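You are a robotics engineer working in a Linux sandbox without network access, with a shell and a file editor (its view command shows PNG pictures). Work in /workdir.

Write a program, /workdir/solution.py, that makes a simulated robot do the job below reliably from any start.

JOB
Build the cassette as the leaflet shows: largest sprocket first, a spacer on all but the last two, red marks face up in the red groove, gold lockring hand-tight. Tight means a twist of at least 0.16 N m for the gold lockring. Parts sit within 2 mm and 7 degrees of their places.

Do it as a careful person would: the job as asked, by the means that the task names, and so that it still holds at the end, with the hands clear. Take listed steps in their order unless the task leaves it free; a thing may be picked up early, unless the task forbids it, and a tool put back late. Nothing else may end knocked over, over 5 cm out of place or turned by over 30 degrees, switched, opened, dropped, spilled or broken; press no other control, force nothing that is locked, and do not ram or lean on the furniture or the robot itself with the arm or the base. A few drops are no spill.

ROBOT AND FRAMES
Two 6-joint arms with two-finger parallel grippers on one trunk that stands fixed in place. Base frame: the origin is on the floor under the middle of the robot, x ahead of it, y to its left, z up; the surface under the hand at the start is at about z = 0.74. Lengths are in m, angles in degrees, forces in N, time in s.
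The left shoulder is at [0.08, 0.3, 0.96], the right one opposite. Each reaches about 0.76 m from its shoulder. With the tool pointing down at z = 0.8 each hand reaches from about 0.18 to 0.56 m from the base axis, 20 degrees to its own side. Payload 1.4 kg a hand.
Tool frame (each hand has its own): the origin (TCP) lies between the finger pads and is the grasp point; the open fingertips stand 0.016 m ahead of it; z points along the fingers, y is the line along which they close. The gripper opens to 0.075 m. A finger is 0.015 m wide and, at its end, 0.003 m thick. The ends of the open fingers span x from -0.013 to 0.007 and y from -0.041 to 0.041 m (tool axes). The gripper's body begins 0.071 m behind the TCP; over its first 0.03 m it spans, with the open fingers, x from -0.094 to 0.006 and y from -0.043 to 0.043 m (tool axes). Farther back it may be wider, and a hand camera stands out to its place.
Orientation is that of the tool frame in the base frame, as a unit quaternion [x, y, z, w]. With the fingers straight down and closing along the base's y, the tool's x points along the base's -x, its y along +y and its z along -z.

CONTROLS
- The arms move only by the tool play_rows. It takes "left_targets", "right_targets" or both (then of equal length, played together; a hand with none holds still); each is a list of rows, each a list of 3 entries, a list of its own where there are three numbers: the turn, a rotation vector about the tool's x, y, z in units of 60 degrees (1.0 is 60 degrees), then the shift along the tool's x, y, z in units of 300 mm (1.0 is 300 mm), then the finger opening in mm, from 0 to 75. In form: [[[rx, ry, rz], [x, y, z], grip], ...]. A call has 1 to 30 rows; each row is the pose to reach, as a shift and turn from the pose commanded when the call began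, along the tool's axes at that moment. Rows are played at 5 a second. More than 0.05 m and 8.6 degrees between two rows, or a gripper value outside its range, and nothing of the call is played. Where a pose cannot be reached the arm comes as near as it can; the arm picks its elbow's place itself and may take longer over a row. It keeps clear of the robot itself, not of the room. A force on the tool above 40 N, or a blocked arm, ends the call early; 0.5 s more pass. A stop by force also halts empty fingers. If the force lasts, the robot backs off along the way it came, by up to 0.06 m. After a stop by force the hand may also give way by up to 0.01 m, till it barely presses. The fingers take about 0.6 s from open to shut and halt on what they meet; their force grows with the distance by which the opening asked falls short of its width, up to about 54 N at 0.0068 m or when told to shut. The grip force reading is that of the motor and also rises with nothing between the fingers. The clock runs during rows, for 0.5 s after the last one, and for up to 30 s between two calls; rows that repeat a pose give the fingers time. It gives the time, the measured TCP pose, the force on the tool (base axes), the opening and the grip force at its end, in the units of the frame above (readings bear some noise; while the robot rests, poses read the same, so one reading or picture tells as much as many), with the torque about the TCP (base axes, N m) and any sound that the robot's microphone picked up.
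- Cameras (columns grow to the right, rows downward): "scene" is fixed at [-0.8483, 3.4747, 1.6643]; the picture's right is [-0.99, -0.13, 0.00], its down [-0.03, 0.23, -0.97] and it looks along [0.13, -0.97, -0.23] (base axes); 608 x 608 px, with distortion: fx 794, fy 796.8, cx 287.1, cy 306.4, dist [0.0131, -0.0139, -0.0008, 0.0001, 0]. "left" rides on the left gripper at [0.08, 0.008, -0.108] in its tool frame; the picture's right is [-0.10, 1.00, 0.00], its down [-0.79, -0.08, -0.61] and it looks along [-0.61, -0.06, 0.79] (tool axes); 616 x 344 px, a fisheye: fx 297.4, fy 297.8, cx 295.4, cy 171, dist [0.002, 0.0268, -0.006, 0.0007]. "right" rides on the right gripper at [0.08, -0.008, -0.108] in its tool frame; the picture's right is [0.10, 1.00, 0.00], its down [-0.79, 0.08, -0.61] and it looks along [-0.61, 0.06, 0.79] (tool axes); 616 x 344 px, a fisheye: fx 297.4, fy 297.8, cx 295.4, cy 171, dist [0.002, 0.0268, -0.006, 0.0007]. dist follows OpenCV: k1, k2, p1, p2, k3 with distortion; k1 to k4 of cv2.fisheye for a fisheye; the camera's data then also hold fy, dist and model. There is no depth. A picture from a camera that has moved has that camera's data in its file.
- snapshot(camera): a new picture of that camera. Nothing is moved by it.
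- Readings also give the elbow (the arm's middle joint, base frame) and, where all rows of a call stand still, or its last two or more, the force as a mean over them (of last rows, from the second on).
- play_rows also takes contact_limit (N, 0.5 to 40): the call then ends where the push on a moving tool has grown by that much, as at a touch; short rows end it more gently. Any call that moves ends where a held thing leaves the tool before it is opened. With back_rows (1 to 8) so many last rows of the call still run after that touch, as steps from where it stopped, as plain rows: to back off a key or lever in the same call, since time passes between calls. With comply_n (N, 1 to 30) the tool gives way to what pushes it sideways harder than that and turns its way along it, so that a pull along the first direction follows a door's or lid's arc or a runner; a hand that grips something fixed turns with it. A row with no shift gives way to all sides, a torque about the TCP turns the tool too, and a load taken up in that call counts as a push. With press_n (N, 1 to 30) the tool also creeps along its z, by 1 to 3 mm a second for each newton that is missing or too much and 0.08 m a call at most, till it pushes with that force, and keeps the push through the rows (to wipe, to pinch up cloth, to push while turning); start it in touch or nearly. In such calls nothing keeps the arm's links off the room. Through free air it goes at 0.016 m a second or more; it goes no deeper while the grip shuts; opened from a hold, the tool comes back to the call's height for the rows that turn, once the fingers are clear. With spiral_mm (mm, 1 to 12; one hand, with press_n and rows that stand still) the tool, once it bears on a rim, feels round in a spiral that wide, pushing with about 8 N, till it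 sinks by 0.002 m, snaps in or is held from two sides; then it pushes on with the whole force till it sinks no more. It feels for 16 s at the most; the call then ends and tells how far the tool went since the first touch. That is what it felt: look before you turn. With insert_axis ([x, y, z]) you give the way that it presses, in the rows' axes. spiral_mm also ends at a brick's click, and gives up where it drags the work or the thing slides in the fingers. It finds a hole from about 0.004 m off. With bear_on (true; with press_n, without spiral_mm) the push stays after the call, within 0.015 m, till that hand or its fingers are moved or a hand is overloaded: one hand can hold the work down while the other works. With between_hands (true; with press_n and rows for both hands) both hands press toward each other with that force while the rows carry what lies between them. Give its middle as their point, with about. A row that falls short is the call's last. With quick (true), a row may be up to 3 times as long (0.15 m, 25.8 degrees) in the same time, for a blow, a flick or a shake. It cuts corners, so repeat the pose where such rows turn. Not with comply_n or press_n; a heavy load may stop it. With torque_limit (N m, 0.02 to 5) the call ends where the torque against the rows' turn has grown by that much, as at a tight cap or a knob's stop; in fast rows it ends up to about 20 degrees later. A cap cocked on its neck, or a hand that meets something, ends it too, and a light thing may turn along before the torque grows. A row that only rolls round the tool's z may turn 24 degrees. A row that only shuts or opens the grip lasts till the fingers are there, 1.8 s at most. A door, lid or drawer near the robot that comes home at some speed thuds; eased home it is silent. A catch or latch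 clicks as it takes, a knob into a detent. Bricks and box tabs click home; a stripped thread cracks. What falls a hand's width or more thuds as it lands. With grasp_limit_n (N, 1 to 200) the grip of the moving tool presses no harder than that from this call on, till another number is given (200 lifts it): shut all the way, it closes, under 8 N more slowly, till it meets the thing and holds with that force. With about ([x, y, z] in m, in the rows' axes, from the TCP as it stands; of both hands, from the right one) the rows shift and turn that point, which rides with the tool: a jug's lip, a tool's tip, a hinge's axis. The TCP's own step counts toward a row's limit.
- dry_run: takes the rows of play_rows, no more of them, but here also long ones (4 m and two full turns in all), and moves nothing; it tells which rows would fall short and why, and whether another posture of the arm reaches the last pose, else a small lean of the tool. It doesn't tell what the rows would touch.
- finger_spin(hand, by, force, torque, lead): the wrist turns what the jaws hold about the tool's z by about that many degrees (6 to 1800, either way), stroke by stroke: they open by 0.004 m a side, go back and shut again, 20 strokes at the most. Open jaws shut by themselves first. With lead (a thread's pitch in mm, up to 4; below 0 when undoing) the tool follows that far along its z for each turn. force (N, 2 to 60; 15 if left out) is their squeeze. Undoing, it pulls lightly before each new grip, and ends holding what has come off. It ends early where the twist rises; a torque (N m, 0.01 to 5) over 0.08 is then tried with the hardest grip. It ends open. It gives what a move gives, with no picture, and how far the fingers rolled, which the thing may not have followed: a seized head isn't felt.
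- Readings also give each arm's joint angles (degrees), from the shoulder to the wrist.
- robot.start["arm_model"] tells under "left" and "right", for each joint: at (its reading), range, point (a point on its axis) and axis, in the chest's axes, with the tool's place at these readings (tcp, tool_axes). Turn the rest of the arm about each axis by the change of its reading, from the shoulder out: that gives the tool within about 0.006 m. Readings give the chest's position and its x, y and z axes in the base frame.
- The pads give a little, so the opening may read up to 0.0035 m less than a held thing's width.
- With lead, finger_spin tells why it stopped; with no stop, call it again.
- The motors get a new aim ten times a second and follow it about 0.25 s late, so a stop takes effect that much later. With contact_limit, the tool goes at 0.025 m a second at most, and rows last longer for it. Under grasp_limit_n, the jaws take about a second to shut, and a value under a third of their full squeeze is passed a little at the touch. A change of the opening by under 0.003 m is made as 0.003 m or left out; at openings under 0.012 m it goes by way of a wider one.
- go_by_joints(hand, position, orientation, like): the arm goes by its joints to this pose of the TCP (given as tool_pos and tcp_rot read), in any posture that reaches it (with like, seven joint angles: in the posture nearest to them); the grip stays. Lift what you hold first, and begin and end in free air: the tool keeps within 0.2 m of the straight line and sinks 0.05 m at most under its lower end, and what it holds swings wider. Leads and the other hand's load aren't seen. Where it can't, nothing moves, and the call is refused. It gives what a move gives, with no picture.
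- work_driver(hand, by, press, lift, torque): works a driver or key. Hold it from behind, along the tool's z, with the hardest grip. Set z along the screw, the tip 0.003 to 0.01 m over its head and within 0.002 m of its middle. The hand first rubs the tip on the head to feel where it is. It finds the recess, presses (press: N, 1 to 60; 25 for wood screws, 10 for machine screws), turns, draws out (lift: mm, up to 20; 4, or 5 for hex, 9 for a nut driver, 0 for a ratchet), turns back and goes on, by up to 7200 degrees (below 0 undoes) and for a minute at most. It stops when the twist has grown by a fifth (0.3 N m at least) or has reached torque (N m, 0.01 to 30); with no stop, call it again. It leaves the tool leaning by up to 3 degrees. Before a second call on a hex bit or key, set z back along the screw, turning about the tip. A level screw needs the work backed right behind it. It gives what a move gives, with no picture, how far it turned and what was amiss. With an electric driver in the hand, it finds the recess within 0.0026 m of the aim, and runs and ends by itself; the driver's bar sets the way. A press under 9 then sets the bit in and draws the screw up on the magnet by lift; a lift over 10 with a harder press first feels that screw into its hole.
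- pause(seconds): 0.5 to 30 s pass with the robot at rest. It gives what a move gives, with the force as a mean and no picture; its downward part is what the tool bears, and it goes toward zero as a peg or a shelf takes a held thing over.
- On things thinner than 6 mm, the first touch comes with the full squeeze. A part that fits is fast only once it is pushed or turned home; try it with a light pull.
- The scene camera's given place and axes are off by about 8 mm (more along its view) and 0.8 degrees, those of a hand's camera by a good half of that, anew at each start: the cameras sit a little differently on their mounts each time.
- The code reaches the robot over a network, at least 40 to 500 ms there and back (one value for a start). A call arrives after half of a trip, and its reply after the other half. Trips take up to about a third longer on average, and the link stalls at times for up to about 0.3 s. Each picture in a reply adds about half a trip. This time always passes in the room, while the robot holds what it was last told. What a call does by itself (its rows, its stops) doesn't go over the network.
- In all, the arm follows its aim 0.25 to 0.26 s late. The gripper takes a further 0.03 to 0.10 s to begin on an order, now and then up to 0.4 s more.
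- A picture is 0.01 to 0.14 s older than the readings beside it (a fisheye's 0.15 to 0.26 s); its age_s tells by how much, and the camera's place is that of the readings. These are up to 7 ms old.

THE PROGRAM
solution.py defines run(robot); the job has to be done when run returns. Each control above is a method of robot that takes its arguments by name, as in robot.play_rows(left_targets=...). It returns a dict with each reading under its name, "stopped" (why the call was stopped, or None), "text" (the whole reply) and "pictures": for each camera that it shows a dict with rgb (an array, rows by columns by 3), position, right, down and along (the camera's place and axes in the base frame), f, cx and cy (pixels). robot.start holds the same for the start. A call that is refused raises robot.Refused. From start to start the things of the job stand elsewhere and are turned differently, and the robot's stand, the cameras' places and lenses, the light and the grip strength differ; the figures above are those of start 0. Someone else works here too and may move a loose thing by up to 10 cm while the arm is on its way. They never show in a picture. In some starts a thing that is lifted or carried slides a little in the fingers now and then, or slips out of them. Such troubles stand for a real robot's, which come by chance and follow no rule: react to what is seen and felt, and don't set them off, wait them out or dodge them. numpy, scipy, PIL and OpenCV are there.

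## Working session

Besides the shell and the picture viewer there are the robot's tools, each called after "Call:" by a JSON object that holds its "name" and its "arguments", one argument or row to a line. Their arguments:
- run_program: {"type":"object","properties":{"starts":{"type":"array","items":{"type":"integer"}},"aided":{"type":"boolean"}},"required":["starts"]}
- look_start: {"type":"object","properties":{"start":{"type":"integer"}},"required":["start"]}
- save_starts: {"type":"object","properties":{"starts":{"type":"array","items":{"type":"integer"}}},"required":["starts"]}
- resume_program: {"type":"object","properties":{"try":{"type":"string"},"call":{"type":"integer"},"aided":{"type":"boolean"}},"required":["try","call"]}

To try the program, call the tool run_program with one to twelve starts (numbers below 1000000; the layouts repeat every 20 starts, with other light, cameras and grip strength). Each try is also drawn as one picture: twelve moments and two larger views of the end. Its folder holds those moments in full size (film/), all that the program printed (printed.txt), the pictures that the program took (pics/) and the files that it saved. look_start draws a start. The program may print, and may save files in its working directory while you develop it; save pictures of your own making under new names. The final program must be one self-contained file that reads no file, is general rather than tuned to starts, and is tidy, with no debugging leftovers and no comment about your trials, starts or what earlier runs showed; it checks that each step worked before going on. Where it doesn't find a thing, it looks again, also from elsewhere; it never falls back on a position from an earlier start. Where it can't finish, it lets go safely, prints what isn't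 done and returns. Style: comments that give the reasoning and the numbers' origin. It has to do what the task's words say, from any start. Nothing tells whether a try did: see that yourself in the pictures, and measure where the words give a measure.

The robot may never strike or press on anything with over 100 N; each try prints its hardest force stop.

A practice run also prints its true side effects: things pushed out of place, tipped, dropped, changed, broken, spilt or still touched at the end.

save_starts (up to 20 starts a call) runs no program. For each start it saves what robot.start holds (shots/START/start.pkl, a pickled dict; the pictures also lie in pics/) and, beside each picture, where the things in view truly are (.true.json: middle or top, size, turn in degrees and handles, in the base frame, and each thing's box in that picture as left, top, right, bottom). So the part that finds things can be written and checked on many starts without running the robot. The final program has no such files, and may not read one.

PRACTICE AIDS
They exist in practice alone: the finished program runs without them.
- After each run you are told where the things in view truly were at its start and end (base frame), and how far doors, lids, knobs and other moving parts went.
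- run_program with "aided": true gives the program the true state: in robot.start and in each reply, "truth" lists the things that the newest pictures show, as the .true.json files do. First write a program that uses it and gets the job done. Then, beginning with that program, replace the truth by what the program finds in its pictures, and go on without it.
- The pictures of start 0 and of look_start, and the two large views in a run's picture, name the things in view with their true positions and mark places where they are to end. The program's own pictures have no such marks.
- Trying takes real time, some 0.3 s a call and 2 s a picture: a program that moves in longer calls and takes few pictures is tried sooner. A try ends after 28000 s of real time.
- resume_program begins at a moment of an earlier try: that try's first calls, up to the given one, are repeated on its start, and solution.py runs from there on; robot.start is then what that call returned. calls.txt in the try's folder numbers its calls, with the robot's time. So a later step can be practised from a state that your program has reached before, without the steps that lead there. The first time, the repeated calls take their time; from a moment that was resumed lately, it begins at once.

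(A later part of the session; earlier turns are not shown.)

```bash
cd /workdir; cat src/f_room.py src/g_survey.py
```

```text
# ---------------------------------------------------------------------------
# Keeping clear
# ---------------------------------------------------------------------------

# Spheres (x, y, z, radius) that cover the hand and one finger, in tool axes; from
# the given sizes and from pictures that one hand took of the other.
HAND = np.array([[-20, 20, -75, 28], [-20, -20, -75, 28], [-70, 20, -78, 30], [-70, -20, -78, 30],
                 [-44, 0, -115, 36], [-44, 0, -160, 38], [15, 0, -118, 13], [50, 0, -118, 12], [88, 0, -118, 21]], float)
FINGER = np.array([[3, 2, 11, 5], [-3, 3, -2, 10], [-10, 5, -20, 17], [-20, 8, -44, 25], [-58, 6, -54, 20]], float)
# Spheres on the arm: link, the two joints between which it lies, how far along, radius.
LIMBS = [(1, 1, 2, 0.5, 45), (1, 1, 2, 1.0, 60), (2, 2, 3, 0.25, 60), (2, 2, 3, 0.5, 52),
         (2, 2, 3, 0.75, 45), (2, 2, 3, 1.0, 48), (3, 3, 4, 0.6, 38)]
TRUNK = (pose(), (-200, -210, 0), (130, 210, 1100))


def spheres(arm, joints, load=None):
    """Middles and radii of the spheres that cover an arm and its load, for a stack of postures."""
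    points, axes, tool = arm.hinges(joints + arm.offset)
    fingers = [FINGER * (1, side, 1, 1) + (0, side * max(arm.grip, arm.opening) / 2, 0, 0) for side in (1, -1)]
    hand = np.vstack([HAND] + fingers + ([] if load is None else [load]))
    middles = [hand[:, :3] @ np.swapaxes(tool[..., :3, :3], -1, -2) + tool[..., None, :3, 3]]
    middles += [points[..., [a], :] * (1 - share) + points[..., [b], :] * share for _, a, b, share, _ in LIMBS]
    middles.append(points[..., [4], :] + 22 * axes[..., [4], :])          # the wrist's outer motor
    return np.concatenate(middles, -2), np.r_[hand[:, 3], [limb[4] for limb in LIMBS], 50]


class Room:
    """Upright boxes (pose, low corner, high corner) that the hands stay out of."""

    def __init__(self, arms):
        self.arms = arms
        self.boxes = dict(trunk=TRUNK)
        self.load = {side: None for side in arms}
        self.fence = None               # a box inside which carried parts stay, so that they can't fall far
        self.random = np.random.default_rng(0)

    def gaps(self, arm, joints, others=None):
        """Least distances of the arm from the boxes and from the other arm (or the spheres `others`),
        and that of its load from the fence, for each posture."""
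        middles, radii = spheres(arm, joints, self.load[arm.side])
        least = np.inf
        for name, (where, low, high) in self.boxes.items():
            local = placed(inverse(where), middles)
            gaps = norm(np.maximum(0, np.maximum(np.subtract(low, local), local - high)), axis=-1) - radii
            if name == "trunk":                   # the arm's root stands on it
                gaps = gaps[..., :-len(LIMBS) - 1]
            least = np.minimum(least, gaps.min(-1))
        if others is None:
            other = next(other for other in self.arms.values() if other is not arm)
            others = spheres(other, other.joints, self.load[other.side])
        gaps = norm(middles[..., None, :] - others[0], axis=-1) - radii[:, None] - others[1]
        inside = np.full_like(least, 999)
        if self.load[arm.side] is not None:
            where, low, high = self.fence
            middle = placed(inverse(where), arm.true(joints)[..., :3, :] @ np.r_[self.load[arm.side][:, :3].mean(0), 1])
            inside = np.minimum(middle - low, high - middle).min(-1)
        return np.stack([least, gaps.min((-1, -2)), inside], -1)

    def clearance(self, arm, joints, others=None):
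        return self.gaps(arm, joints, others)[..., :2].min(-1)

    def route(self, arm, goal, margins):
        """Postures that lead to the goal through free air; None if none are found."""
        start = arm.joints
        at_start, at_goal = self.gaps(arm, np.array([start, goal]))

        def free(a, b):
            way = np.linspace(a, b, int(abs(b - a).max() / 2.5) + 3)
            # Near its ends the way may be as tight as the ends themselves are.
            need = np.minimum(at_start - 2 + 0.7 * abs(way - start).max(1, keepdims=True),
                              at_goal - 2 + 0.7 * abs(way - goal).max(1, keepdims=True))
            return (self.gaps(arm, way) >= np.minimum(need, margins)).all()

        if free(start, goal):
            return [goal]
        # Ways grow from both ends by random waypoints, which stray farther as the search goes on.
        trees = [[start]], [[goal]]
        for attempt in range(500):
            tree = trees[attempt % 2]
            near = tree[self.random.integers(len(tree))][-1]
            near = near + self.random.uniform(0, 1) ** 2 * ((goal, start)[attempt % 2] - near)
            via = np.clip(near + self.random.normal(size=6) * min(4 + attempt / 10, 25), arm.low + 4, arm.high - 4)
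            if (self.gaps(arm, via) < margins).any():
                continue
            nearest = [sorted(tree, key=lambda way: norm(way[-1] - via) + 20 * len(way))[:3] for tree in trees]
            ways = [next((way + [via] for way in options if free(way[-1], via)), None) for options in nearest]
            if all(ways):
                path, rest = [start], ways[0][1:] + ways[1][-2::-1]
                while rest:
                    skipped = next((k for k in range(len(rest) - 1, 0, -1) if free(path[-1], rest[k])), 0)
                    path, rest = path + [rest[skipped]], rest[skipped + 1:]
                return path[1:]
            for tree, way in zip(trees, ways):
                tree += [way] if way else []
        return None

    def travel(self, arm, goal, margin=20, speed=ROW_MM):
        for _ in range(3):
            # The robot itself may halt an arm within 25 mm of the other one, so a wider berth is tried first.
            routes = (self.route(arm, goal, margins) for margins in ((margin, 35, 0), (margin, 18, 0), (margin, 18, -40), (10, 10, -300)))
            path = next(filter(None, routes), None)
            if path is None:
                raise Trouble(f"the {arm.side} arm finds no free way")
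            if len(path) > 1: say("route", len(path), round(sum(map(norm, np.diff([arm.joints] + path, axis=0)))), round(norm(goal - arm.joints)), np.min([self.gaps(arm, np.linspace(a, b, 30)).min(0) for a, b in zip([arm.joints] + path, path)], 0))  #D
            if arm.follow(path, speed, rest=3):
                return
            if arm.stopped:
                break
        raise Trouble(f"the {arm.side} hand was stopped on its way: {arm.stopped or 'the other arm is too near'}")


def hand_pose(place, heading, dip, roll):
    """Tool pointing along a heading and dipping below the level. At roll 0 the
    camera hangs below it; at roll 90 the camera is on its left."""
    ahead = level(heading) * np.cos(np.radians(dip)) - UP * np.sin(np.radians(dip))
    left = level(heading + 90)
    return frame(place, ahead, np.cross(left, ahead) * np.cos(np.radians(roll)) + left * np.sin(np.radians(roll)))


def reach(arm, goal, margin=4):
    """The posture, elbow up, that puts the tool at the goal; None if there is none."""
    bearing = azimuth(goal[:3, 3] - 150 * goal[:3, 2] - arm.points[0])
    ahead, left = level(bearing), level(bearing + 90)
    dip = np.degrees(np.arctan2(-goal[2, 2], goal[:3, 2] @ ahead))
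    swing = np.degrees(np.arcsin(np.clip(goal[:3, 2] @ left, -1, 1)))
    # The right arm's joints read as the mirror image of the left arm's.
    seed = np.clip([-bearing * arm.outward, 40, 90, dip - 40, 90 + swing * arm.outward, 0], arm.low + 5, arm.high - 5)
    now = arm.tool(seed)
    seed[5] = -arm.outward * np.degrees(np.arctan2(goal[:3, 0] @ now[:3, 1], goal[:3, 0] @ now[:3, 0]))
    return arm.solve(goal, np.clip(seed, arm.low + 5, arm.high - 5), margin)


def leaned(arm, tool, turn, most=30):
    """The pose turned about the fingertips, `turn` at a time, till the arm reaches it."""
    for count in range(most):
        result = moved(tool, turn=count * turn, about=placed(tool, (0, 0, TIP_Z)))
        if reach(arm, result, 2.5) is not None:
            return result
    raise Trouble(f"the {arm.side} hand can't reach {tool[:3, 3].round()}")


def watching_posture(room, arm, target, holding, busy, seed, far=150, berth=28, side=UP):
    """A posture from which the arm's camera looks steeply down on the target, past the spheres
    `holding` of the other arm and clear of all those, `busy`, that it will pass through.
    Found by sampling round the best so far."""
    middles, radii = holding
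    mean, spread = np.array(seed, float), np.full(6, 15.0)
    for _ in range(14):
        joints = np.clip(mean + spread * room.random.normal(size=(250, 6)), arm.low + 3, arm.high - 3)
        cameras = arm.true(joints) @ arm.mount
        sight = target - cameras[:, :3, 3]
        distance, ray = norm(sight, axis=1), unit(sight)
        right, down, along = np.einsum("ni,nij->jn", ray, cameras[:, :3, :3])
        sideways, downward = np.degrees(np.arctan2(right, along)), np.degrees(np.arcsin(down))
        # The line of sight ends short of the fingers that hold the part.
        line = target - ray[:, None] * np.array([45, 70, 95, 120, 150])[:, None]
        free = (norm(line[:, :, None] - middles, axis=3) - radii).min((1, 2))
        cost = (np.degrees(np.arccos(-ray @ side)) + abs(distance - far) / 6
                # The picture spans 55 degrees to a side and 32 up; the hand's own fingers fill its lower middle.
                + 3 * np.clip(abs(sideways) - 40, 0, None) + 3 * np.clip(-downward - 17, 0, None)
                + 3 * np.clip(downward + 19 - 0.9 * abs(sideways), 0, None)
                + 2 * np.clip(10 - free, 0, None) + 2 * np.clip((22, berth, 0) - room.gaps(arm, joints, busy), 0, None).sum(1))
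        best = joints[np.argsort(cost)[:20]]
        mean, spread = best.mean(0), 1.25 * best.std(0) + 0.3
    return best[0], cost.min()


# ---------------------------------------------------------------------------
# The survey: where things are, and how the arms' readings err
# ---------------------------------------------------------------------------

def clusters(sightings, radius, least):
    """Groups of sightings (picture, pixel, place) that agree on a place, largest first."""
    groups, left = [], list(sightings)
    while left:
        places = np.array([place for _, _, place in left])
        near = norm(places[:, None] - places, axis=2) < radius
        middle = np.median(places[near[near.sum(1).argmax()]], axis=0)
        gaps = norm(places - middle, axis=1)
        # One sighting to a picture: the nearest.
        group = {left[i][0]: left[i][1] for i in np.argsort(-gaps) if gaps[i] < radius}
        if len(group) < least:
            break
        groups.append(Landmark(middle, group))
        left = [entry for entry, gap in zip(left, gaps) if gap >= radius]
    return groups


class Landmark:
    def __init__(self, place, pixels, blur=0.5):
        self.place, self.pixels, self.blur = np.array(place, float), pixels, blur


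def on_plane(pictures, find, height):
    return [(picture, pixel, picture.on_level(pixel, height)) for picture in pictures for pixel in find(picture)]


def adjust(arms, pictures, landmarks, rises=()):
    """Bundle adjustment of the arms' errors and the landmarks' places.

    `rises` lists (landmark, landmark, height of the second above the first)."""
    # For each arm: the joints' offsets (the tool is given as off by 2 to 6 degrees),
    # their slack, the camera's tilt on its mount, and its focal length. For each
    # picture: what friction leaves of the slack, joint by joint.
    arm_spread = np.r_[2, [5] * 3, 3, 3, [0.02] * 3, [0.3] * 3, [0.5] * 3, 0.004]
    spread = np.r_[arm_spread, arm_spread, np.tile(SLACK, len(pictures)), [40] * 3 * len(landmarks)]
    values = np.zeros(len(spread))
    first_landmark = 32 + 6 * len(pictures)
    starts = np.array([landmark.place for landmark in landmarks])
    for tolerance in (40, 20, 10, 5, 3, 2, 2, 2):
        system, slope = np.diag(spread ** -2.0), values / spread ** 2
        places = starts + values[first_landmark:].reshape(-1, 3)
        for number, arm in enumerate(arms.values()):
            own = values[16 * number:16 * number + 16]
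            arm.offset, arm.play, arm.focal = own[:6].copy(), own[6:12].copy(), 1 + own[15]
            arm.mount = pose((0, 0, TIP_Z), own[12:15]) @ pose((0, 0, -TIP_Z)) @ arm.finger_mount
        for number, picture in enumerate(pictures):
            arm, slack = picture.arm, 32 + 6 * number + np.arange(6)
            picture.correct(values[slack])
            seen = [k for k, landmark in enumerate(landmarks) if picture in landmark.pixels]
            pivots, axes, tool = arm.hinges(picture.joints + arm.errors(picture.joints))
            pivots, axes = np.vstack([pivots, [placed(tool, (0, 0, TIP_Z))] * 3]), np.vstack([axes, tool[:3, :3].T])
            sides = arm.weight_side(picture.joints)
            for k in seen:
                pixel = picture.project(places[k])
                by_place = (picture.project(places[k] + 0.1 * np.eye(3)) - pixel).T / 0.1
                by_turn = -by_place @ np.radians(np.cross(axes, places[k] - pivots)).T
                rows = np.c_[by_turn[:, :6], by_turn[:, :6] * sides, by_turn[:, 6:], pixel - picture.centre,
                             by_turn[:, :6], by_place] / landmarks[k].blur
                miss = (pixel - landmarks[k].pixels[picture]) / landmarks[k].blur
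                weight = 1 / (1 + (norm(miss) / tolerance) ** 2)
                used = np.r_[16 * list(arms).index(arm.side) + np.arange(16), slack, first_landmark + 3 * k + np.arange(3)]
                system[np.ix_(used, used)] += weight * rows.T @ rows
                slope[used] += weight * rows.T @ miss
        for lower, upper, rise in rises:
            pair = np.array([landmarks.index(lower), landmarks.index(upper)])
            used, row = first_landmark + 3 * pair + 2, np.array([-1, 1]) / 0.3
            system[np.ix_(used, used)] += np.outer(row, row)
            slope[used] += row * (row @ places[pair, 2] - rise / 0.3)
        values -= np.linalg.solve(system, slope)
    for landmark, place in zip(landmarks, places):
        landmark.place = place


def crossing_rays(pictures, spots, allowed):
    """Places at which the rays to the spots of at least three pictures meet."""
    owners = [picture for picture in pictures for _ in spots[picture]]
    pixels = [pixel for picture in pictures for pixel in spots[picture]]
    if len(pixels) < 3:
        return []
    eyes = np.array([picture.camera[:3, 3] for picture in owners])
    rays = np.array([picture.rays(pixel) for picture, pixel in zip(owners, pixels)])
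    a, b = np.triu_indices(len(rays), 1)
    across = np.cross(rays[a], rays[b])
    size = np.maximum((across ** 2).sum(1), 1e-9)
    depth = (np.cross(eyes[b] - eyes[a], rays[b]) * across).sum(1) / size
    places = eyes[a] + depth[:, None] * rays[a]
    good = (size > 0.01) & (depth > 50) & (abs(((eyes[b] - eyes[a]) * across).sum(1)) < 2 * np.sqrt(size))
    places = places[good & allowed(places)]
    gaps = norm(np.cross(places[:, None] - eyes, rays), axis=2)
    found = []
    while len(places):
        best = np.clip(1 - (gaps / 2.0) ** 2, 0, 1).sum(1).argmax()
        agree = np.flatnonzero(gaps[best] < 2.0)
        if len({owners[i] for i in agree}) < 3:
            break
        flattening = np.eye(3) - rays[agree, :, None] * rays[agree, None, :]
        found.append(np.linalg.solve(flattening.sum(0), np.einsum("nij,nj->i", flattening, eyes[agree])))
        gaps[:, agree] = 99
        gaps[norm(places - places[best], axis=1) < 15] = 99
    return found


def triangles(picture):
    """Red spots on blue: the triangle on the hub's stand."""
    return [pixel for pixel, around in picture.red_spots() if around[2] > 1.3 * around[0] + 5]


def white_discs(pictures, height, radius, tolerance):
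    return on_plane(pictures, lambda picture: picture.round_patches(
        picture.rgb.min(2), range(60, 230, 20), height, radius, tolerance), height)


def gold_rings(pictures, height, tolerance):
    return on_plane(pictures, lambda picture: picture.round_patches(
        picture.goldness(), (0.4, 0.5, 0.6), height, LOCKRING_RADIUS + 0.5, tolerance, 0.08), height)


def largest(name, sightings, radius):
    groups = clusters(sightings, radius, 2)
    if not groups:
        raise Trouble(f"the {name} wasn't seen")
    return groups[0]


class Board:
    """The loose board that carries the hub, the pegs and the racks.

    `hub` has its origin on the axis at the top of the freehub body, z up, and x
    pointing away from the red groove. All other places are kept in that frame."""

    def __init__(self, arms, pictures):
        # The gold ring and the stand's red triangle are one of a kind, so they can be
        # told from picture to picture while the cameras are still centimetres off.
        guess = TABLE_Z + 28
        ring = largest("lockring", gold_rings(pictures, guess, 0.35), 70)
        triangle = largest("hub stand", on_plane(pictures, triangles, guess), 70)
        ring.blur = 1.5                           # its outline takes in its side
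        adjust(arms, pictures, [ring, triangle], [(triangle, ring, 0)])
        for _ in range(2):
            pegs = clusters(white_discs(pictures, triangle.place[2] - TRIANGLE_ABOVE_PEGS, PEG_RADIUS, 0.17), 18, 3)
            for peg in pegs:
                peg.blur = 0.3
            rises = [(peg, triangle, TRIANGLE_ABOVE_PEGS) for peg in pegs]
            adjust(arms, pictures, [ring, triangle] + pegs, rises)
            rise = HUB_ABOVE_PEGS - TRIANGLE_ABOVE_PEGS
            cap = largest("hub", [entry for entry in white_discs(pictures, triangle.place[2] + rise, CAP_RADIUS, 0.25)
                                  if 25 < norm((entry[2] - triangle.place)[:2]) < 55], 10)
            adjust(arms, pictures, [ring, triangle, cap] + pegs, rises + [(triangle, cap, rise)])
        misses = [norm(picture.project(peg.place) - pixel) for peg in pegs for picture, pixel in peg.pixels.items()]
        say("pegs", len(pegs), len(misses), np.percentile(misses, [50, 90, 100]))  #D
        if len(pegs) != SPACERS + 1 or np.percentile(misses, 90) > 2:
            raise Trouble("the pictures don't agree on the pegs")
        self.hub = frame(cap.place, UP, cap.place - triangle.place)
        local = inverse(self.hub)
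        self.triangle, self.lockring = placed(local, triangle.place), placed(local, ring.place)
        # The spacers are black; the peg with the lightest ring round it holds the smallest sprocket.
        pegs.sort(key=lambda peg: np.median([
            np.median(picture.sample(picture.project(peg.place + 20 * level(np.arange(0, 360, 15)))[None]))
            for picture in peg.pixels]))
        self.pegs = [placed(local, peg.place) for peg in pegs]
        self.marks = self.racked_marks(pictures)
        self.racks = list(self.marks.values())
        self.groove_seen = False

    def racked_marks(self, pictures):
        """The red mark of each racked sprocket. They stand on one floor, so a mark's height tells the size."""
        def over_board(places):
            local = placed(inverse(self.hub), places)
            return ((local[:, 2] > -HUB_ABOVE_PEGS + 20) & (local[:, 2] < -50) & (local[:, 0] < 100)
                    & (abs(local[:, 1]) > 150) & (norm(local[:, :2], axis=1) < 400))

        spots = {picture: [pixel for pixel, _ in picture.red_spots()] for picture in pictures}
        marks = sorted((placed(inverse(self.hub), mark) for mark in crossing_rays(pictures, spots, over_board)),
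                       key=lambda place: -place[2])
        floors = [mark[2] - MARK_RADIUS - pitch_radius(teeth) for teeth, mark in zip(RACKED, marks)]
        say("floors", len(marks), np.array(floors))  #D
        if len(marks) != len(RACKED) or np.ptp(floors) > 9:
            raise Trouble("not all sprockets were seen in their racks")
        return dict(zip(RACKED, marks))

    def rack_pose(self, mark):
        """A racked sprocket stands with its mark on top and its marked face toward the robot."""
        return frame(mark - MARK_RADIUS * UP, -self.hub[:3, 0], -UP)

    def refind(self, pictures):
        """Find the moved board by the pattern of its pegs and its triangle; tells whether it was found."""
        height, pattern = self.hub[2, 3] - HUB_ABOVE_PEGS, np.array(self.pegs + [self.triangle])
        sightings = white_discs(pictures, height, PEG_RADIUS, 0.17) + on_plane(pictures, triangles, height + TRIANGLE_ABOVE_PEGS)
        seen = np.array([place[:2] for _, _, place in sightings]).reshape(-1, 2)
        if len(seen) < 12:
            return False
        options = []
        for turn in range(-45, 46):
            origins = seen[:, None] - placed(pose(turn=turn * UP), pattern)[:, :2]
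            gaps = norm(origins.reshape(-1, 1, 1, 2) - origins, axis=3)
            best = np.clip(1 - (gaps.min(2) / 9) ** 2, 0, 1).sum(1)
            options.append((best.max(), turn, origins[gaps[best.argmax()] < 9], (gaps[best.argmax()] < 9).any(0).sum()))
        score, turn, origins, matched = max(options, key=lambda option: option[0])
        hub = pose(np.r_[origins.mean(0), self.hub[2, 3]], turn * UP)
        say("refind", len(seen), round(score, 1), matched, difference(hub, self.hub))  #D
        # The pegs stand in rows of three, so four of them also fit with the board one peg off.
        if matched < 6:
            return False
        self.hub = hub
        return True

    def see_hub(self, picture):
        """The hub's pose as a picture from above shows it, from its cap and the white pegs; None if it isn't there."""
        discs = np.vstack([circle(PEG_RADIUS, 0, 24, 1, middle=peg) for peg in self.pegs])
        hub, support = find(picture, discs, self.hub, (4, 4, 1.5, 0.7, 0.7, 1.5), 12, (5, 3, 2, 1.5))
        cap, cap_support = find(picture, circle(CAP_RADIUS, 0, 32, 1), hub, (3, 3, 4, 0.01, 0.01, 0.01), 10)
        hub = onto_pixel(picture, hub, (0, 0, 0), picture.project(cap[:3, 3]))
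        say("see_hub", difference(hub, self.hub), round(support, 2), round(cap_support, 2), difference(cap, hub)[2].round(1))  #D
        # The stack and the hands hide many of the pegs.
        if support < 0.25 or cap_support < 0.7:
            return None
        if not self.groove_seen:
            # One of the flange's 16 light spoke holes is in line with the groove; they
            # give its direction far better than the triangle does.
            angles = np.arange(0, 360, 1.5)
            shades = picture.sample(picture.project(placed(hub, 25.67 * level(angles) - 40.6 * UP))[None])[0].sum(1)
            turn = pose(turn=np.degrees(np.angle(shades @ np.exp(16j * np.radians(angles)))) / 16 * UP)
            say("yaw", azimuth(turn[:3, 0]))  #D
            hub, self.hub, self.groove_seen = hub @ turn, self.hub @ turn, True
            for place in self.pegs + self.racks + [self.lockring, self.triangle]:
                place[:] = placed(inverse(turn), place)
        return hub


def find_mount(arm, opened, shut):
    """Where the camera truly sits on the hand, from the dark fingers against a light background.

    The shut fingers give the direction to their tips, the open ones the distance."""
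    views = [(opened, finger_outline(OPEN)), (shut, finger_outline(0))]
    opened.camera = shut.camera = arm.given_mount
    tips = pose((0, 0, TIP_Z))
    aligned, _ = slid(*views[1], np.eye(4), 35)
    sight = unit(placed(aligned, RIDGE[0]) - arm.given_mount[:3, 3])
    starts = [moved(aligned, sight * depth) for depth in np.arange(-30, 31.0)]
    start = max(starts, key=lambda where: Edges(*views[0], where, 2.5).trust.sum())
    views = [(picture, outline - np.r_[tips[:3, 3], np.zeros(7)]) for picture, outline in views]
    where, support = fit(views, tips, (6, 4, 6, 0.4, 0.4, 0.4), start @ tips, (8, 6, 4, 3, 2, 1.5))
    if support > 0.7:
        arm.mount = arm.finger_mount = tips @ inverse(where) @ arm.given_mount
    return support
```

```bash
cd /workdir; sed -n 1,300p src/h_job.py
```

```text
# ---------------------------------------------------------------------------
# The job
# ---------------------------------------------------------------------------

VIEWS = [((300, 260, 910), 0, 72, 0), ((320, 170, 910), 20, 70, 0), ((330, 150, 900), 30, 70, 30), ((370, 160, 910), 20, 60, 30),
         ((380, 180, 940), 10, 40, 60), ((370, 120, 910), -30, 70, -30), ((320, 120, 930), -70, 50, -60),
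         ((600, -30, 1010), -40, 50, -120), ((590, -40, 980), -30, 50, 90), ((430, 20, 970), 40, 30, -150)]
DIP = 45
WATCHING = np.array([15, 52, 48, 40, 65, 108.0])
WORKING_X = 502
HOOKING = [(3, -3, 0, 6, 0), (-8, -3, 0, 6, 0), (-10, 3, 0, 5, 0), (-12, 2, 0, 0, 0),
           (-14, 1, 2, -2, 4), (-14, 1, -2, -2, -4), (-14, -2.5, 0, 0, 0)]
STIRRING = ([(3, 0, 0, 0, 0), (-8, 0, 0, 0, 0)] + [(-8, *(3.5 * level(angle)), 0) for angle in range(0, 361, 45)]
            + [(-8, 0, 0, 0, 0), (-8, -10, 0, 0, 0)])


class Part:
    """A part's frame has its origin in the middle of its top face, z up, and x away from its red mark."""

    def __init__(self, name, radius, thickness, outline, teeth=0):
        self.name, self.radius, self.thickness, self.outline = name, radius, thickness, outline
        self.teeth, self.keyed = teeth, teeth > 0
        self.plain = teeth_outline(teeth) if teeth else outline      # what shows alike on both faces, at any turn
        self.marked = True      # whether the mark's place in this frame is known
        self.grip = None        # the tool's pose in the part's frame
        self.room = 0           # how far above its seat the fingers have to let it go

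    def spheres(self):
        middles = placed(inverse(self.grip), 0.7 * self.radius * level(np.arange(0, 360, 30)))
        return np.c_[middles, np.full(len(middles), 0.3 * self.radius + 1)]


def sprocket(teeth):
    thickness = SMALLEST_THICKNESS if teeth == SMALLEST else SPROCKET_THICKNESS
    outline = np.vstack([bore_outline(), teeth_outline(teeth)])
    return Part(f"{teeth}-tooth sprocket", pitch_radius(teeth) + 2.5, thickness, outline, teeth)


def spacer():
    outline = np.vstack([circle(SPACER_RADIUS, 0, 48, -1), circle(17.6, 0, 48, -1, True)])
    return Part("spacer", SPACER_RADIUS, SPACER_THICKNESS, outline)


def lockring():
    outline = np.vstack([circle(LOCKRING_RADIUS, 0, 48), circle(11, 0, 24, 1, True)])
    return Part("lockring", LOCKRING_RADIUS, 12, outline)


def rim_grip(heading, dip, depth, height=5):
    """The tool's pose in a part's frame for a grip across its rim, `depth` below its top face.

    The hand dips, so a corner of each pad is lowest; the rim is held `height` above it."""
    tool = hand_pose((0, 0, 0), heading, dip, 0)
    slope = np.tan(np.radians(dip))
    contact = placed(tool, (6.5, 0, TIP_Z)) + height * (UP + level(heading) * max(min((slope - 1 / slope) / 2, 7 / height), -1.5))
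    return moved(tool, -contact - depth * UP)


FLIP = pose((0, 0, -SPROCKET_THICKNESS), (180, 0, 0))


def with_mark(picture, part, where):
    """A sprocket's pose turned to suit the red mark; None if the face that the picture shows has none."""
    eye = placed(inverse(where), picture.camera[:3, 3])
    for pixel, _ in picture.red_spots():
        ray = picture.rays(pixel) @ where[:3, :3]
        spot = eye - ray * eye[2] / ray[2]
        if abs(norm(spot) - (SMALLEST_MARK_RADIUS if part.teeth == SMALLEST else MARK_RADIUS)) < 3.5:
            # The mark is in line with a tooth, and the teeth give the direction more exactly.
            turn = azimuth(spot) - wrapped(azimuth(spot) - 180, 360 / part.teeth)
            say("mark at", round(norm(spot), 1), round(azimuth(spot) - turn, 1))  #D
            return where @ pose(turn=(turn + 180) * UP) @ (np.eye(4) if eye[2] > 0 else FLIP)
    return None


class Job:
    def __init__(self, robot):
        self.arms = {side: Arm(robot, side) for side in ("left", "right")}
        self.room = Room(self.arms)
        self.top = -BODY_LENGTH          # of the stack, from the top of the freehub body
        self.pulled = 0.0

    def other(self, arm):
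        return self.arms["right" if arm.side == "left" else "left"]

    def nearer(self, place):
        """The arm on whose side of the board a place (in the hub's frame) lies."""
        return self.arms["left" if place[1] > 0 else "right"]

    def go(self, arm, tool, margin=18, speed=ROW_MM):
        posture = reach(arm, tool, 2)
        if posture is None:
            raise Trouble(f"the {arm.side} hand can't reach {tool[:3, 3].round()}")
        self.room.travel(arm, posture, margin, speed)

    def park(self, arm):
        self.go(arm, hand_pose((380, 380 * arm.outward, 1000), 0, 45, 0), 25)

    # --- finding things

    def expect_anywhere(self):
        self.room.boxes = dict(trunk=TRUNK, low=(pose(), (0, -900, 0), (1500, 900, 840)), kit=(pose(), (430, -400, 0), (1500, 400, 920)),
                               leaflet=(pose((615, 0, 745), (0, 29, 0)), (0, -230, -50), (300, 230, 310)))

    def views(self, arm):
        side = arm.outward
        for place, heading, dip, roll in VIEWS:
            self.go(arm, hand_pose(np.multiply(place, (1, side, 1)), heading * side, dip, roll * side), 30)
            yield arm.look()

    def calibrate(self):
        self.expect_anywhere()
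        for arm in self.arms.values():
            arm.slide(moved(arm.true(), (-40, 0, 90)), speed=30)
            self.go(arm, hand_pose((400, 380 * arm.outward, 1050), 0, 10, 0), 30)
            opened = arm.look()
            arm.set_grip(0)
            support = find_mount(arm, opened, arm.look())
            say("mount", support)  #D
        pictures = []
        for arm in self.arms.values():
            pictures += self.views(arm)
            self.park(arm)
        self.board = board = Board(self.arms, pictures)
        self.spacers = list(range(SPACERS))
        self.leaflet = board.hub @ pose((115, 0, -174), (0, 29, 0))
        say("hub", board.hub[:3, 3], azimuth(board.hub[:3, 0]), board.pegs[-1], [arm.offset for arm in self.arms.values()])  #D
        self.furnish()

    def refind_board(self, *arms):
        self.expect_anywhere()
        pictures = []
        for views in zip(*[self.views(arm) for arm in arms]):
            pictures += views
            if self.board.refind(pictures):
                return self.furnish()
        raise Trouble("the board wasn't found again")

    def furnish(self):
        """Tell the room where the work stands."""
        board = self.board
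        hub, peg_z = board.hub, -HUB_ABOVE_PEGS
        boxes = dict(trunk=TRUNK, board=(hub, (-900, -900, -900), (900, 900, peg_z - 13)),
                     plate=(hub, (-55, -65, -900), (55, 65, peg_z + 3)), hub=(hub, (-28, -28, -900), (28, 28, 0)),
                     leaflet=(self.leaflet, (0, -180, -50), (200, 180, 310)))
        for number, place in enumerate(board.pegs + [board.lockring]):
            boxes["peg", number] = (hub, place - (22, 22, 20), place + (22, 22, 2))
        if self.top > -BODY_LENGTH:
            for turn in (0, 45):
                boxes["stack", turn] = (hub @ pose(turn=(0, 0, turn)), (-55, -55, -BODY_LENGTH), (55, 55, min(self.top, -25)))
        for teeth, mark in board.marks.items():
            radius = pitch_radius(teeth) + 2.5
            boxes[teeth] = (board.rack_pose(placed(hub, mark)), (-radius, -radius, -5), (radius, radius, 5))
        for number, rack in enumerate(board.racks):
            boxes["rack", number] = (hub, (rack[0] - 7, rack[1] - 29, -900), (rack[0] + 7, rack[1] + 29, peg_z + 7))
        self.room.boxes, self.room.fence = boxes, (hub, (-160, -255, -900), (50, 255, 60))

    # --- at the pegs

    def roomiest(self, arm, place, headings):
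        """Of these headings, the one that leaves the hand most room at a peg."""
        def room_at(heading):
            joints = reach(arm, moved(rim_grip(heading, DIP, 0), place + 14 * UP), 6)
            return -99 if joints is None else min(self.room.clearance(arm, joints), 25) - abs(heading + 20 * arm.outward) / 10
        return max(headings, key=room_at)

    def see_peg(self, arm, where, grip):
        """Go above a peg and find it. `where` is a level pose at its top, `grip` the tool's pose from there."""
        self.go(arm, moved(where @ grip, 45 * UP), 15)
        picture = arm.look()
        found, support = find(picture, circle(PEG_RADIUS, 0, 48, 1), where, (4, 4, 1.5, 0.3, 0.3, 0.01), 16)
        say("peg", difference(found, where), round(support, 2))  #D
        if support < 0.5:
            raise Trouble("a peg isn't where it was")
        return frame(found[:3, 3], UP, where[:3, 0]), picture

    def close_in(self, arm, tool):
        arm.slide(arm.led(moved(tool, 15 * UP)))
        arm.lower_to(tool, 1.2)
        say("at pick", difference(arm.true(), tool))  #D

    def lift_by_rim(self, arm, part, where, light, firm):
        """Take a part off its peg. At full squeeze the pads sink in by 2 mm and would
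        hold the peg's foot too, so they squeeze firmly only once they are above it."""
        tool = where @ part.grip
        self.close_in(arm, tool)
        arm.set_grip(light)
        say("gripped", arm.opening, arm.squeeze, difference(arm.true(), tool))  #D
        arm.slide(moved(arm.true(), 22 * UP), speed=3)
        rise = difference(arm.true(), tool)[2]
        say("lifted", arm.opening, arm.squeeze, rise, arm.force)  #D
        if rise < 8:
            raise Trouble(f"the {part.name} sticks on its peg")
        arm.set_grip(firm)
        arm.slide(moved(tool, 50 * UP))
        say("firm", arm.opening, arm.squeeze)  #D
        if arm.opening < max(firm + 1.5, part.radius):
            raise Trouble(f"the {part.name} isn't in the fingers")

    def shift_board(self, distance):
        """Slide the board along x, each hand holding the nearest rack on its side from above."""
        board, starts, way = self.board, {}, np.array([np.sign(distance), 0, 0])
        for arm in self.arms.values():
            rack = min((rack for rack in board.racks if self.nearer(rack) is arm), key=lambda rack: rack[0])
            tips = placed(board.hub, np.r_[rack[:2], -HUB_ABOVE_PEGS - PEG_HEIGHT + 7])
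            tool = frame(tips + TIP_Z * UP, -UP, -arm.outward * board.hub[:3, 1])
            arm.grip = RACK_THICKNESS + 24
            self.go(arm, moved(tool, 95 * UP))
            arm.slide(arm.led(moved(tool, 20 * UP)), speed=12)
            arm.lower_to(tool, 2.5)
            arm.set_grip(0)
            say("holds", arm.opening, arm.squeeze, difference(arm.true(), tool))  #D
            if abs(arm.opening - RACK_THICKNESS) > 6:
                raise Trouble("the board's rack isn't in the fingers")
            starts[arm] = arm.true()

        def gone(arm):
            return difference(arm.true(), starts[arm])[:3] @ way

        # Each hand's force grows till its side of the board keeps up; together they need about 14 N.
        forces, aim = {arm: 4.0 for arm in starts}, 0
        for _ in range(30):
            if min(map(gone, starts)) > abs(distance) - 4 or max(forces.values()) > 25:
                break
            for arm in starts:
                forces[arm] += np.clip((aim - gone(arm) - 2) / 4, -2, 2)
            aim = min(min(map(gone, starts)) + 16, abs(distance))
            for arm in starts:
                arm.follow([arm.pushing(moved(starts[arm], aim * way), forces[arm] * way)], speed=5)
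            say("shift", round(aim), [(round(forces[arm], 1), difference(arm.true(), starts[arm]).round(1).tolist(), arm.force) for arm in starts])  #D
        shift = np.mean([gone(arm) for arm in starts]) * way
        for arm in starts:
            arm.slide(moved(starts[arm], difference(arm.true(), starts[arm])[:3] * (1, 1, 0)), speed=8)
        for arm in starts:
            arm.set_grip(RACK_THICKNESS + 24)
            arm.slide(moved(arm.true(), 95 * UP), speed=12)
        before, board.hub = board.hub, moved(board.hub, shift)
        self.furnish()
        for arm in starts:
            self.park(arm)
        self.refind_board(arm)
        self.pulled += before[0, 3] - board.hub[0, 3]

    def pick_spacer(self, arm):
        part, board = spacer(), self.board
        number = max(self.spacers, key=lambda number: (self.nearer(board.pegs[number]) is arm, board.pegs[number][0]))
        place = placed(board.hub, board.pegs[number])
        heading = -30 * arm.outward
        part.grip, part.room = rim_grip(heading, DIP, 1.5), 2.5
        turn = self.roomiest(arm, place, range(-60, 61, 10)) - heading
        arm.grip = 2 * part.radius + 16
        peg, _ = self.see_peg(arm, pose(place, turn * UP), part.grip)
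        self.lift_by_rim(arm, part, moved(peg, -0.5 * UP), 38, 33)
        self.spacers.remove(number)
        return part

    def see_smallest(self, arm, part, grip):
        """Go above the smallest sprocket and find its pose on its peg."""
        middle = placed(self.board.hub, self.board.pegs[-1]) + 1.5 * UP
        self.go(arm, moved(pose(middle) @ grip, 45 * UP), 15)
        picture, teeth = arm.look(), teeth_outline(SMALLEST)
        starts = [matched(picture, teeth, pose(middle + rise * UP, turn * UP), 30) for turn in range(0, 30, 5) for rise in (-8, 0, 8)]
        found, support = max((fit([(picture, teeth)], start, (4, 4, 5, 0.5, 0.5, 5))
                              for _, start in sorted(starts, key=lambda start: -start[0])[:4]), key=lambda result: result[1])
        marks = [picture.on_level(pixel, found[2, 3]) - found[:3, 3] for pixel, _ in picture.red_spots()]
        marks = [mark for mark in marks if abs(norm(mark) - SMALLEST_MARK_RADIUS) < 3]
        note(picture, teeth, found)  #D
        say("smallest", marks, difference(found, pose(middle)), support)  #D
        if support < 0.6 or not marks:
            raise Trouble(f"the {part.name} isn't on its peg")
        # The mark is in line with a tooth, and the teeth give the direction more exactly.
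        heading = azimuth(-marks[0])
        say("phase", wrapped(azimuth(found[:3, 0]) - heading, 30))  #D
        return pose(found[:3, 3], (heading + wrapped(azimuth(found[:3, 0]) - heading, 360 / SMALLEST)) * UP)

    def turn_smallest(self):
        """The smallest sprocket lies flat, and its mark has to point toward the groove's side before
        a dipping hand can bring it to the hub. An upright hand turns it on its peg, while the hub is still bare."""
        part, board = sprocket(SMALLEST), self.board
        arm = self.nearer(board.pegs[-1])
        arm.grip = OPEN - 5
        middle = azimuth(placed(board.hub, board.pegs[-1]) - arm.points[0])
        for _ in range(4):
            where = self.see_smallest(arm, part, hand_pose((0, 0, 15), middle, 90, 0))
            turn = wrapped(azimuth(board.hub[:3, 0]) - azimuth(where[:3, 0]))
            if abs(turn) < 20:
                return
            # Each pad takes two teeth; its middle is 3 mm off the tool's axis.
            heading = middle - turn / 2
            heading += wrapped(azimuth(where[:3, 0]) + 15 - heading, 30)
            tool = hand_pose(where[:3, 3] + (TIP_Z - 8) * UP - 3 * level(heading), heading, 90, 0)
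            arm.slide(moved(tool, 45 * UP, turn / 4 * UP), moved(tool, 30 * UP), speed=20)
            self.close_in(arm, tool)
            arm.set_grip(0)
            say("gripped", arm.opening, arm.squeeze, difference(arm.true(), tool))  #D
            arm.try_slide(*[moved(tool, -3 * UP, share * turn * UP, where[:3, 3]) for share in np.arange(1, 13) / 12], speed=25)
            say("turned", arm.opening, arm.squeeze, difference(arm.true(), tool))  #D
            arm.set_grip(OPEN - 5)
```

```bash
cd /workdir; sed -n 300,600p src/h_job.py; cat src/i_rescue.py
```

```text
            arm.set_grip(OPEN - 5)
            arm.slide(moved(arm.true(), 50 * UP))
        raise Trouble(f"the {part.name} doesn't turn on its peg")

    def pick_smallest(self):
        part, board = sprocket(SMALLEST), self.board
        arm = self.nearer(board.pegs[-1])
        arm.grip = OPEN - 5
        heading = -30 * arm.outward
        part.grip, part.room = rim_grip(heading, DIP, 1, 5), 1
        self.lift_by_rim(arm, part, self.see_smallest(arm, part, part.grip), 0, 0)
        return arm, part

    def headings(self, arm):
        """The first and the last heading, going clockwise, from which the hand reaches the top of the hub."""
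        good = [heading for heading in range(-120, 121, 5) if all(
            reach(arm, moved(rim_grip(heading, DIP, 0), self.board.hub[:3, 3] + rise * UP), 6) is not None for rise in (-10, 35))]
        return max(good), min(good)

    def pick_lockring(self):
        part, board = lockring(), self.board
        arm = self.nearer(board.lockring)
        arm.grip = 2 * part.radius + 16
        place = np.r_[placed(board.hub, board.lockring)[:2], board.hub[2, 3] - HUB_ABOVE_PEGS + 4.5]
        heading = self.headings(arm)[0] - 5
        part.grip = rim_grip(heading, DIP, 2.5, 4.5)
        where = pose(place, (self.roomiest(arm, place, range(-60, 61, 10)) - heading) * UP)
        self.go(arm, moved(where @ part.grip, 45 * UP), 15)
        picture = arm.look()
        # From aslant the flange's lower edge shows too, and would be taken for the upper one.
        outline = np.vstack([part.outline, arc(part.radius, heading + 110, heading + 250, 16, height=-FLANGE)])
        found, support = find(picture, outline, where, (4, 4, 1, 0.3, 0.3, 0.01), 22)
        note(picture, outline, found)  #D
        say("lockring", difference(found, where), support)  #D
        if support < 0.4:
            raise Trouble("the lockring isn't on its peg")
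        self.lift_by_rim(arm, part, frame(found[:3, 3], UP, where[:3, 0]), 0, 0)
        return arm, part

    # --- at the racks

    def pick_racked(self, teeth):
        part, board = sprocket(teeth), self.board
        arm, mark = self.nearer(board.marks[teeth]), placed(board.hub, board.marks[teeth])
        tips = max(part.radius - 18, SPACER_RADIUS + 1)
        part.grip = frame((-tips - TIP_Z, 0, -part.thickness / 2), (1, 0, 0), np.array([0, arm.outward, 0.0]))
        part.room = 0 if self.top == -BODY_LENGTH else 3

        def above(tool, rise, back=0):
            return leaned(arm, moved(tool, rise * UP - back * board.hub[:3, 0]), -board.hub[:3, 1])

        arm.grip = 24
        self.go(arm, above(board.rack_pose(mark) @ part.grip, 45, 85))
        picture = arm.look()
        seen = [picture.on_level(pixel, mark[2]) for pixel, _ in picture.red_spots()]
        found = min(seen, key=lambda place: norm(place - mark), default=None)
        say("mark", None if found is None else found - mark)  #D
        if found is None or norm(found - mark) > 25:
            raise Trouble(f"the {part.name} isn't in its rack")
        tool = above(board.rack_pose(found) @ part.grip, 0)
        arm.slide(above(tool, 45), above(tool, 22), speed=15)
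        arm.lower_to(tool, 1.8)
        say("at pick", difference(arm.true(), tool), np.degrees(np.arccos(-tool[2, 2])).round())  #D
        arm.set_grip(0)
        held = arm.true()
        say("gripped", arm.opening, arm.squeeze, difference(held, tool))  #D
        # The slot lets the sprocket lean by just a degree; rocking it keeps it from binding.
        arm.slide(*[above(moved(held, 1.5 * (-1) ** k * board.hub[:3, 0], 0.5 * (-1) ** (k // 2) * UP), 3 * k) for k in range(1, 9)], speed=4)
        rise = difference(arm.true(), held)[2]
        say("lifted", arm.opening, arm.force, rise)  #D
        if rise < 10:
            raise Trouble(f"the {part.name} sticks in its rack")
        arm.slide(above(tool, 45), speed=6)
        if not 0.7 < arm.opening < 3:
            raise Trouble(f"the {part.name} isn't in the fingers")
        del board.marks[teeth]
        return arm, part

    # --- putting on

    def watch(self, arm, part):
        """Bring the other hand's camera over the hub; returns that hand and the hub as it sees it."""
        eye, board = self.other(arm), self.board
        eye.grip = 0
        for _ in range(3):
            self.furnish()
            steps = [(2, 0, 0, 0), (25, 0, 0, 0), (self.top, 0, 0, 0), (-8, 3, 0, 6)]
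            postures = np.array([reach(arm, leaned(arm, self.over_hub(part, *step), board.hub[:3, 1]), 2) for step in steps])
            middles, radii = spheres(arm, postures, part.spheres())
            posture, cost = watching_posture(self.room, eye, board.hub[:3, 3], spheres(arm, postures[0]),
                                             (np.vstack(middles), np.tile(radii, len(steps))), WATCHING)
            sight = (eye.true(posture) @ eye.mount)[:3, 3] - board.hub[:3, 3]  #D
            say("watch", posture, round(cost), round(np.degrees(np.arccos(unit(sight)[2]))), round(norm(sight)))  #D
            self.room.travel(eye, posture, 18)
            hub = board.see_hub(eye.look())
            if hub is not None:
                return eye, hub
            self.refind_board(eye)
        raise Trouble("the hub wasn't seen")

    def held_pose(self, arm, part):
        """Where the arm's readings put the held part, in the hub's frame."""
        return inverse(self.board.hub) @ arm.true() @ inverse(part.grip)

    def see_held(self, eye, arm, part, hub, loose=False):
        """The held part's pose in the hub's frame, or None if the picture doesn't show it."""
        expected, picture = hub @ self.held_pose(arm, part), eye.look()
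        tool = expected @ part.grip
        outline = part.outline[~hidden(picture, placed(expected, part.outline[:, :3]), tool, arm.opening)]
        spread = (3, 3, 1.5, 2, 2, 4 if part.keyed else 0.01)

        def search(guess, pixels):
            found, support = find(picture, outline, guess, spread, pixels)
            # The teeth alone also fit with the sprocket turned by a tooth.
            mark = picture.project(placed(found, (-19.3, 0, 0)))[None, None]
            return found, support - 0.2 * (part.keyed and picture.sample(mark, picture.redness()).item() < 0.15)

        results = [search(expected, 14)]
        if results[0][1] < 0.65 and loose:
            # It may have slid or swung in the fingers.
            for turn in range(-24, 25, 4) if part.keyed else [0]:
                results.append(search(moved(expected, turn=turn * UP, about=placed(tool, (0, 0, 8))), 26))
        found, support = max(results, key=lambda result: result[1])
        note(picture, outline, found)  #D
        say("held", difference(inverse(hub) @ found, pose((0, 0, part.thickness))), round(support, 2), "kin", difference(found, expected), arm.force)  #D
        # Half of the black spacer is lost against the black hub.
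        return inverse(hub) @ found if support > (0.45 if part.keyed else 0.28) else None

    def over_hub(self, part, rise, ahead=0, aside=0, tilt=0, turn=0):
        """The tool's pose that puts the part's underside so high above the hub; `ahead`
        counts away from the hand, and `tilt` lowers the side that is next to the hand."""
        hub = self.board.hub
        forward = level(azimuth((hub @ part.grip)[:3, 2]))
        left = np.cross(UP, forward)
        return moved(hub @ pose((0, 0, part.thickness)) @ part.grip,
                     rise * UP + ahead * forward + aside * left, turn * UP - tilt * left, hub[:3, 3])

    def enter(self, arm, part, eye, hub, path, entered):
        """Get the held part started on the hub. Returns how the hand trails its command in free air."""
        self.go(arm, self.over_hub(part, 25), 12, 25)
        for turn in (0, 0, -2.5, 2.5, -4, 4):
            arm.slide(arm.led(self.over_hub(part, 7)), speed=5)
            seen, lag = self.see_held(eye, arm, part, hub, True), arm.lag()
            if seen is None:
                raise Trouble(f"the {part.name} isn't seen in the fingers")
            part.grip = inverse(self.board.hub @ seen) @ arm.true()
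            steps = np.multiply(path, (1, 1, 1, 1, part.keyed)) + (0, 0, 0, 0, turn)
            arm.try_slide(*[arm.led(leaned(arm, self.over_hub(part, *step), self.board.hub[:3, 1]), lag) for step in steps], speed=2.5)
            seen = self.see_held(eye, arm, part, hub)
            say("height", round(self.held_pose(arm, part)[2, 3] - part.thickness, 1))  #D
            if self.held_pose(arm, part)[2, 3] < part.thickness - 7 or seen is not None and entered(seen):
                return lag
            arm.slide(self.over_hub(part, 5), self.over_hub(part, 20), speed=5)
        raise Trouble(f"the {part.name} doesn't go onto the hub")

    def put_on(self, arm, part):
        self.room.load[arm.side] = part.spheres()
        eye, hub = self.watch(arm, part)
        lag = self.enter(arm, part, eye, hub, HOOKING, lambda seen: norm(seen[:2, 3]) < 2 and seen[2, 3] < part.thickness - 2.3)
        lowest = self.top + part.room
        # Near the shoulder the wrist can't hold the hand level all the way down; the part drops the rest.
        rise = next(rise for rise in np.arange(lowest - 2, 9, 2) if reach(arm, arm.led(self.over_hub(part, rise), lag), 2) is not None)
        down = self.over_hub(part, rise)
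        arm.try_slide(arm.led(down, lag), speed=3)
        say("down", round(self.held_pose(arm, part)[2, 3] - part.thickness, 1), "aim", lowest, rise, arm.force, arm.torque)  #D
        back = -level(azimuth(down[:3, 2]))
        dip = np.cross(back, UP)
        if arm.opening < 10:
            arm.set_grip(7)
            away = [leaned(arm, moved(down, 26 * back, 6 * dip, placed(down, (0, 0, TIP_Z))), dip)]
            away.append(leaned(arm, moved(away[0], 45 * back + 20 * UP, 10 * dip), dip))
        else:
            arm.set_grip(min(2 * part.radius + 10, OPEN))
            away = [moved(down, 15 * back + 12 * UP), moved(down, 80 * back + (20 - lowest) * UP)]
        self.room.load[arm.side] = None
        arm.slide(away[0], speed=4)
        arm.slide(away[1], speed=10)
        self.top += part.thickness
        picture = eye.look()
        seat = hub @ pose((0, 0, self.top))
        found, support = find(picture, part.outline, seat, (1, 1, 8, 3, 3, 3 if part.keyed else 0.01), 6)
        note(picture, part.outline, found)  #D
        say("SEATED", part.name, difference(inverse(seat) @ found, np.eye(4)), round(support, 2), truth(part.name))  #D
        self.furnish()

    def add_lockring(self):
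        arm, part = self.pick_lockring()
        self.room.load[arm.side] = part.spheres()
        eye, hub = self.watch(arm, part)
        lag = self.enter(arm, part, eye, hub, STIRRING, lambda seen: norm(seen[:2, 3]) < 1.7)
        arm.slide(arm.led(self.over_hub(part, -7), lag), speed=4)
        self.park(eye)
        self.room.load[arm.side] = None
        self.screw_down(arm, part)

    def screw_down(self, arm, part):
        """Turn the lockring clockwise, stroke by stroke, till it is tight."""
        axis, start = self.board.hub[:3, 3], self.over_hub(part, -1)
        heading = azimuth(start[:3, 2])
        sweep, wide = heading - self.headings(arm)[1], 2 * part.radius + 15

        def round_hub(tool, first, last):
            return [moved(tool, turn=-angle * UP, about=axis) for angle in np.linspace(first, last, 10)]

        def stroke_with(tool):
            before = arm.true()
            free = arm.try_slide(*round_hub(moved(tool, -5 * UP), 0, sweep), speed=30, torque_limit=STROKE_TORQUE)
            say("stroke", free, round(difference(before, arm.true())[5]), arm.opening, arm.torque, arm.lag())  #D
            return free, difference(before, arm.true())[5]

        def swing_back():
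            arm.set_grip(wide)
            above = moved(start, 12 * UP)
            arm.slide(*round_hub(above, heading - azimuth(arm.true()[:3, 2]), -3), above, speed=40)

        def feel_top():
            """The tool's pose when the fingertips rest on the ring's top face."""
            arm.set_grip(28)
            arm.slide(arm.led(moved(start, -8 * UP)), speed=3)
            touch = moved(start, difference(arm.true(), start)[2] * UP)
            say("touch", difference(arm.true(), start), arm.force, arm.lag())  #D
            arm.look()  #D
            arm.slide(moved(start, 12 * UP))
            arm.set_grip(wide)
            return touch

        def regrip(tool):
            for attempt in range(4):
                arm.slide(arm.led(moved(tool, 8 * UP)))
                arm.lower_to(moved(tool, -0.7 * attempt * UP), 1.8)
                arm.set_grip(0)
                say("regrip", arm.opening, difference(arm.true(), tool))  #D
                if 2 * part.radius - 6 < arm.opening < 2 * part.radius + 1:
                    return
                swing_back()
            raise Trouble("the lockring's flange isn't in the fingers")

        def twist():
            """Twist further by small steps; tells whether the ring held the torque without following."""
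            before = arm.true()  #D
            for _ in range(10):
                arm.slide(moved(arm.true(arm.command), turn=-2.5 * UP, about=axis), rest=3)
                say("twist", arm.torque, arm.force, difference(before, arm.true())[5].round(1), arm.opening)  #D
                if arm.torque[2] > TIGHTENING_TORQUE:
                    return arm.opening > part.radius
            return False

        stroke_with(start)
        swing_back()
        first = top = feel_top()
        for _ in range(30):
            # The flange is 5 mm thick, and the fingertips have to stay clear of the sprocket under it.
            tool = moved(top, -3.7 * UP)
            regrip(tool)
            free, angle = stroke_with(tool)
            top = moved(top, -angle / 360 * THREAD_PITCH * UP)
            swing_back()
            if not free:
                top = feel_top()
                say("descent", difference(first, top)[2], DEV["r"].truth.get("gold lockring") if DEV and "truth" in DEV["r"].__dict__ else "")  #D
                regrip(moved(top, -3.4 * UP))
                arm.look()  #D
                tight = twist()
                swing_back()
                if tight and difference(first, top)[2] > 3.5:
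                    return arm.slide(moved(arm.true(), 30 * UP))
        raise Trouble("the lockring doesn't get tight")

    def fetch_board(self):
        for _ in range(3):
            if self.board.hub[0, 3] > WORKING_X + 12:
                self.shift_board(WORKING_X - self.board.hub[0, 3])

    def add_racked(self, teeth):
        arm, part = self.pick_racked(teeth)
        self.put_on(arm, part)
        return arm

    def add_spacer(self, arm):
        self.put_on(arm, self.pick_spacer(arm))

    def add_smallest(self):
        self.put_on(*self.pick_smallest())

    # --- when a part has been lost

    def floor(self):
        return self.board.hub @ pose((0, 0, -HUB_ABOVE_PEGS - PEG_HEIGHT))

    def scan(self, target, far, side=UP):
        """A picture of a place on the board, taken from as near to that side as can be."""
        arm = self.nearer(placed(inverse(self.board.hub), target))
        other = self.other(arm)
        arm.grip = other.grip = 0
        self.park(other)
        others = spheres(other, other.joints)
        posture, cost = watching_posture(self.room, arm, target, others, others, WATCHING, far, side=side)
        sight = (arm.true(posture) @ arm.mount)[:3, 3] - target  #D
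        say("scan", posture, round(cost), round(np.degrees(np.arccos(unit(sight) @ side))), round(norm(sight)))  #D
        self.room.travel(arm, posture)
        return arm.look()

    def sighted(self, picture, part, where, span, tilt, count=90):
        """Score and pose of a part that lies about as given, whatever its turn."""
        random = self.room.random
        guesses = [where @ pose(random.normal(size=3) * (0, 0, 4), random.normal(size=3) * (tilt, tilt, 0))
                   @ pose(turn=random.uniform(-0.5, 0.5) * 360 / max(part.teeth, 1) * UP) for _ in range(count)]
        score, found = hunt(picture, part.plain, guesses, span, (5, 5, 8, 5, 5, 5 if part.keyed else 0.01))
        if part.keyed:
            # Real teeth don't fit half a tooth farther on; other edges do.
            score -= max(0, matched(picture, part.plain, found @ pose(turn=180 / part.teeth * UP), 0)[0])
        return score, found

    def locate(self, part, near):
        """The pose of a lost part, searching outward from a place; None if it isn't lying about."""
        floor, board = self.floor(), self.board
        standing = [placed(board.hub, mark) - MARK_RADIUS * UP for teeth, mark in board.marks.items() if teeth != part.teeth]
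        standing += [placed(board.hub, (0, 0, self.top))] + [placed(board.hub, board.pegs[-1])] * (part.teeth != SMALLEST)
        places = placed(floor, [(x, y, 0) for x in (-140, 20) for y in (-250, -90, 90, 250)])
        for place in sorted(places, key=lambda place: norm((place - near)[:2])):
            picture = self.scan(place, 270)
            eye = picture.camera[:3, 3]
            guesses = jagged_rings(picture, pitch_radius(part.teeth), floor, (-225, -350), (115, 350), 10)
            # The other sprockets look much alike.
            guesses = [where for where in guesses if norm(np.cross(standing - eye, unit(where[:3, 3] - eye)), axis=1).min() > 12]
            score, where = max((self.sighted(picture, part, where, 8, 3) for where in guesses), key=lambda result: result[0], default=(0, None))
            say("spotted", round(score, 2), None if where is None else where[:3, 2:].T)  #D
            if score > 0.3:
                picture = self.scan(where[:3, 3], max(160, 3.6 * part.radius), unit(UP + where[:3, 2] * np.sign(where[2, 2])))
                score, where = self.sighted(picture, part, where, 16, 3, 200)
                note(picture, part.plain, where)  #D
                say("close", round(score, 2), where[:3, 2:].T)  #D
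                if score > 0.5:
                    marked = with_mark(picture, part, where)
                    part.marked = marked is not None
                    return marked if part.marked else where @ FLIP
        return None
```

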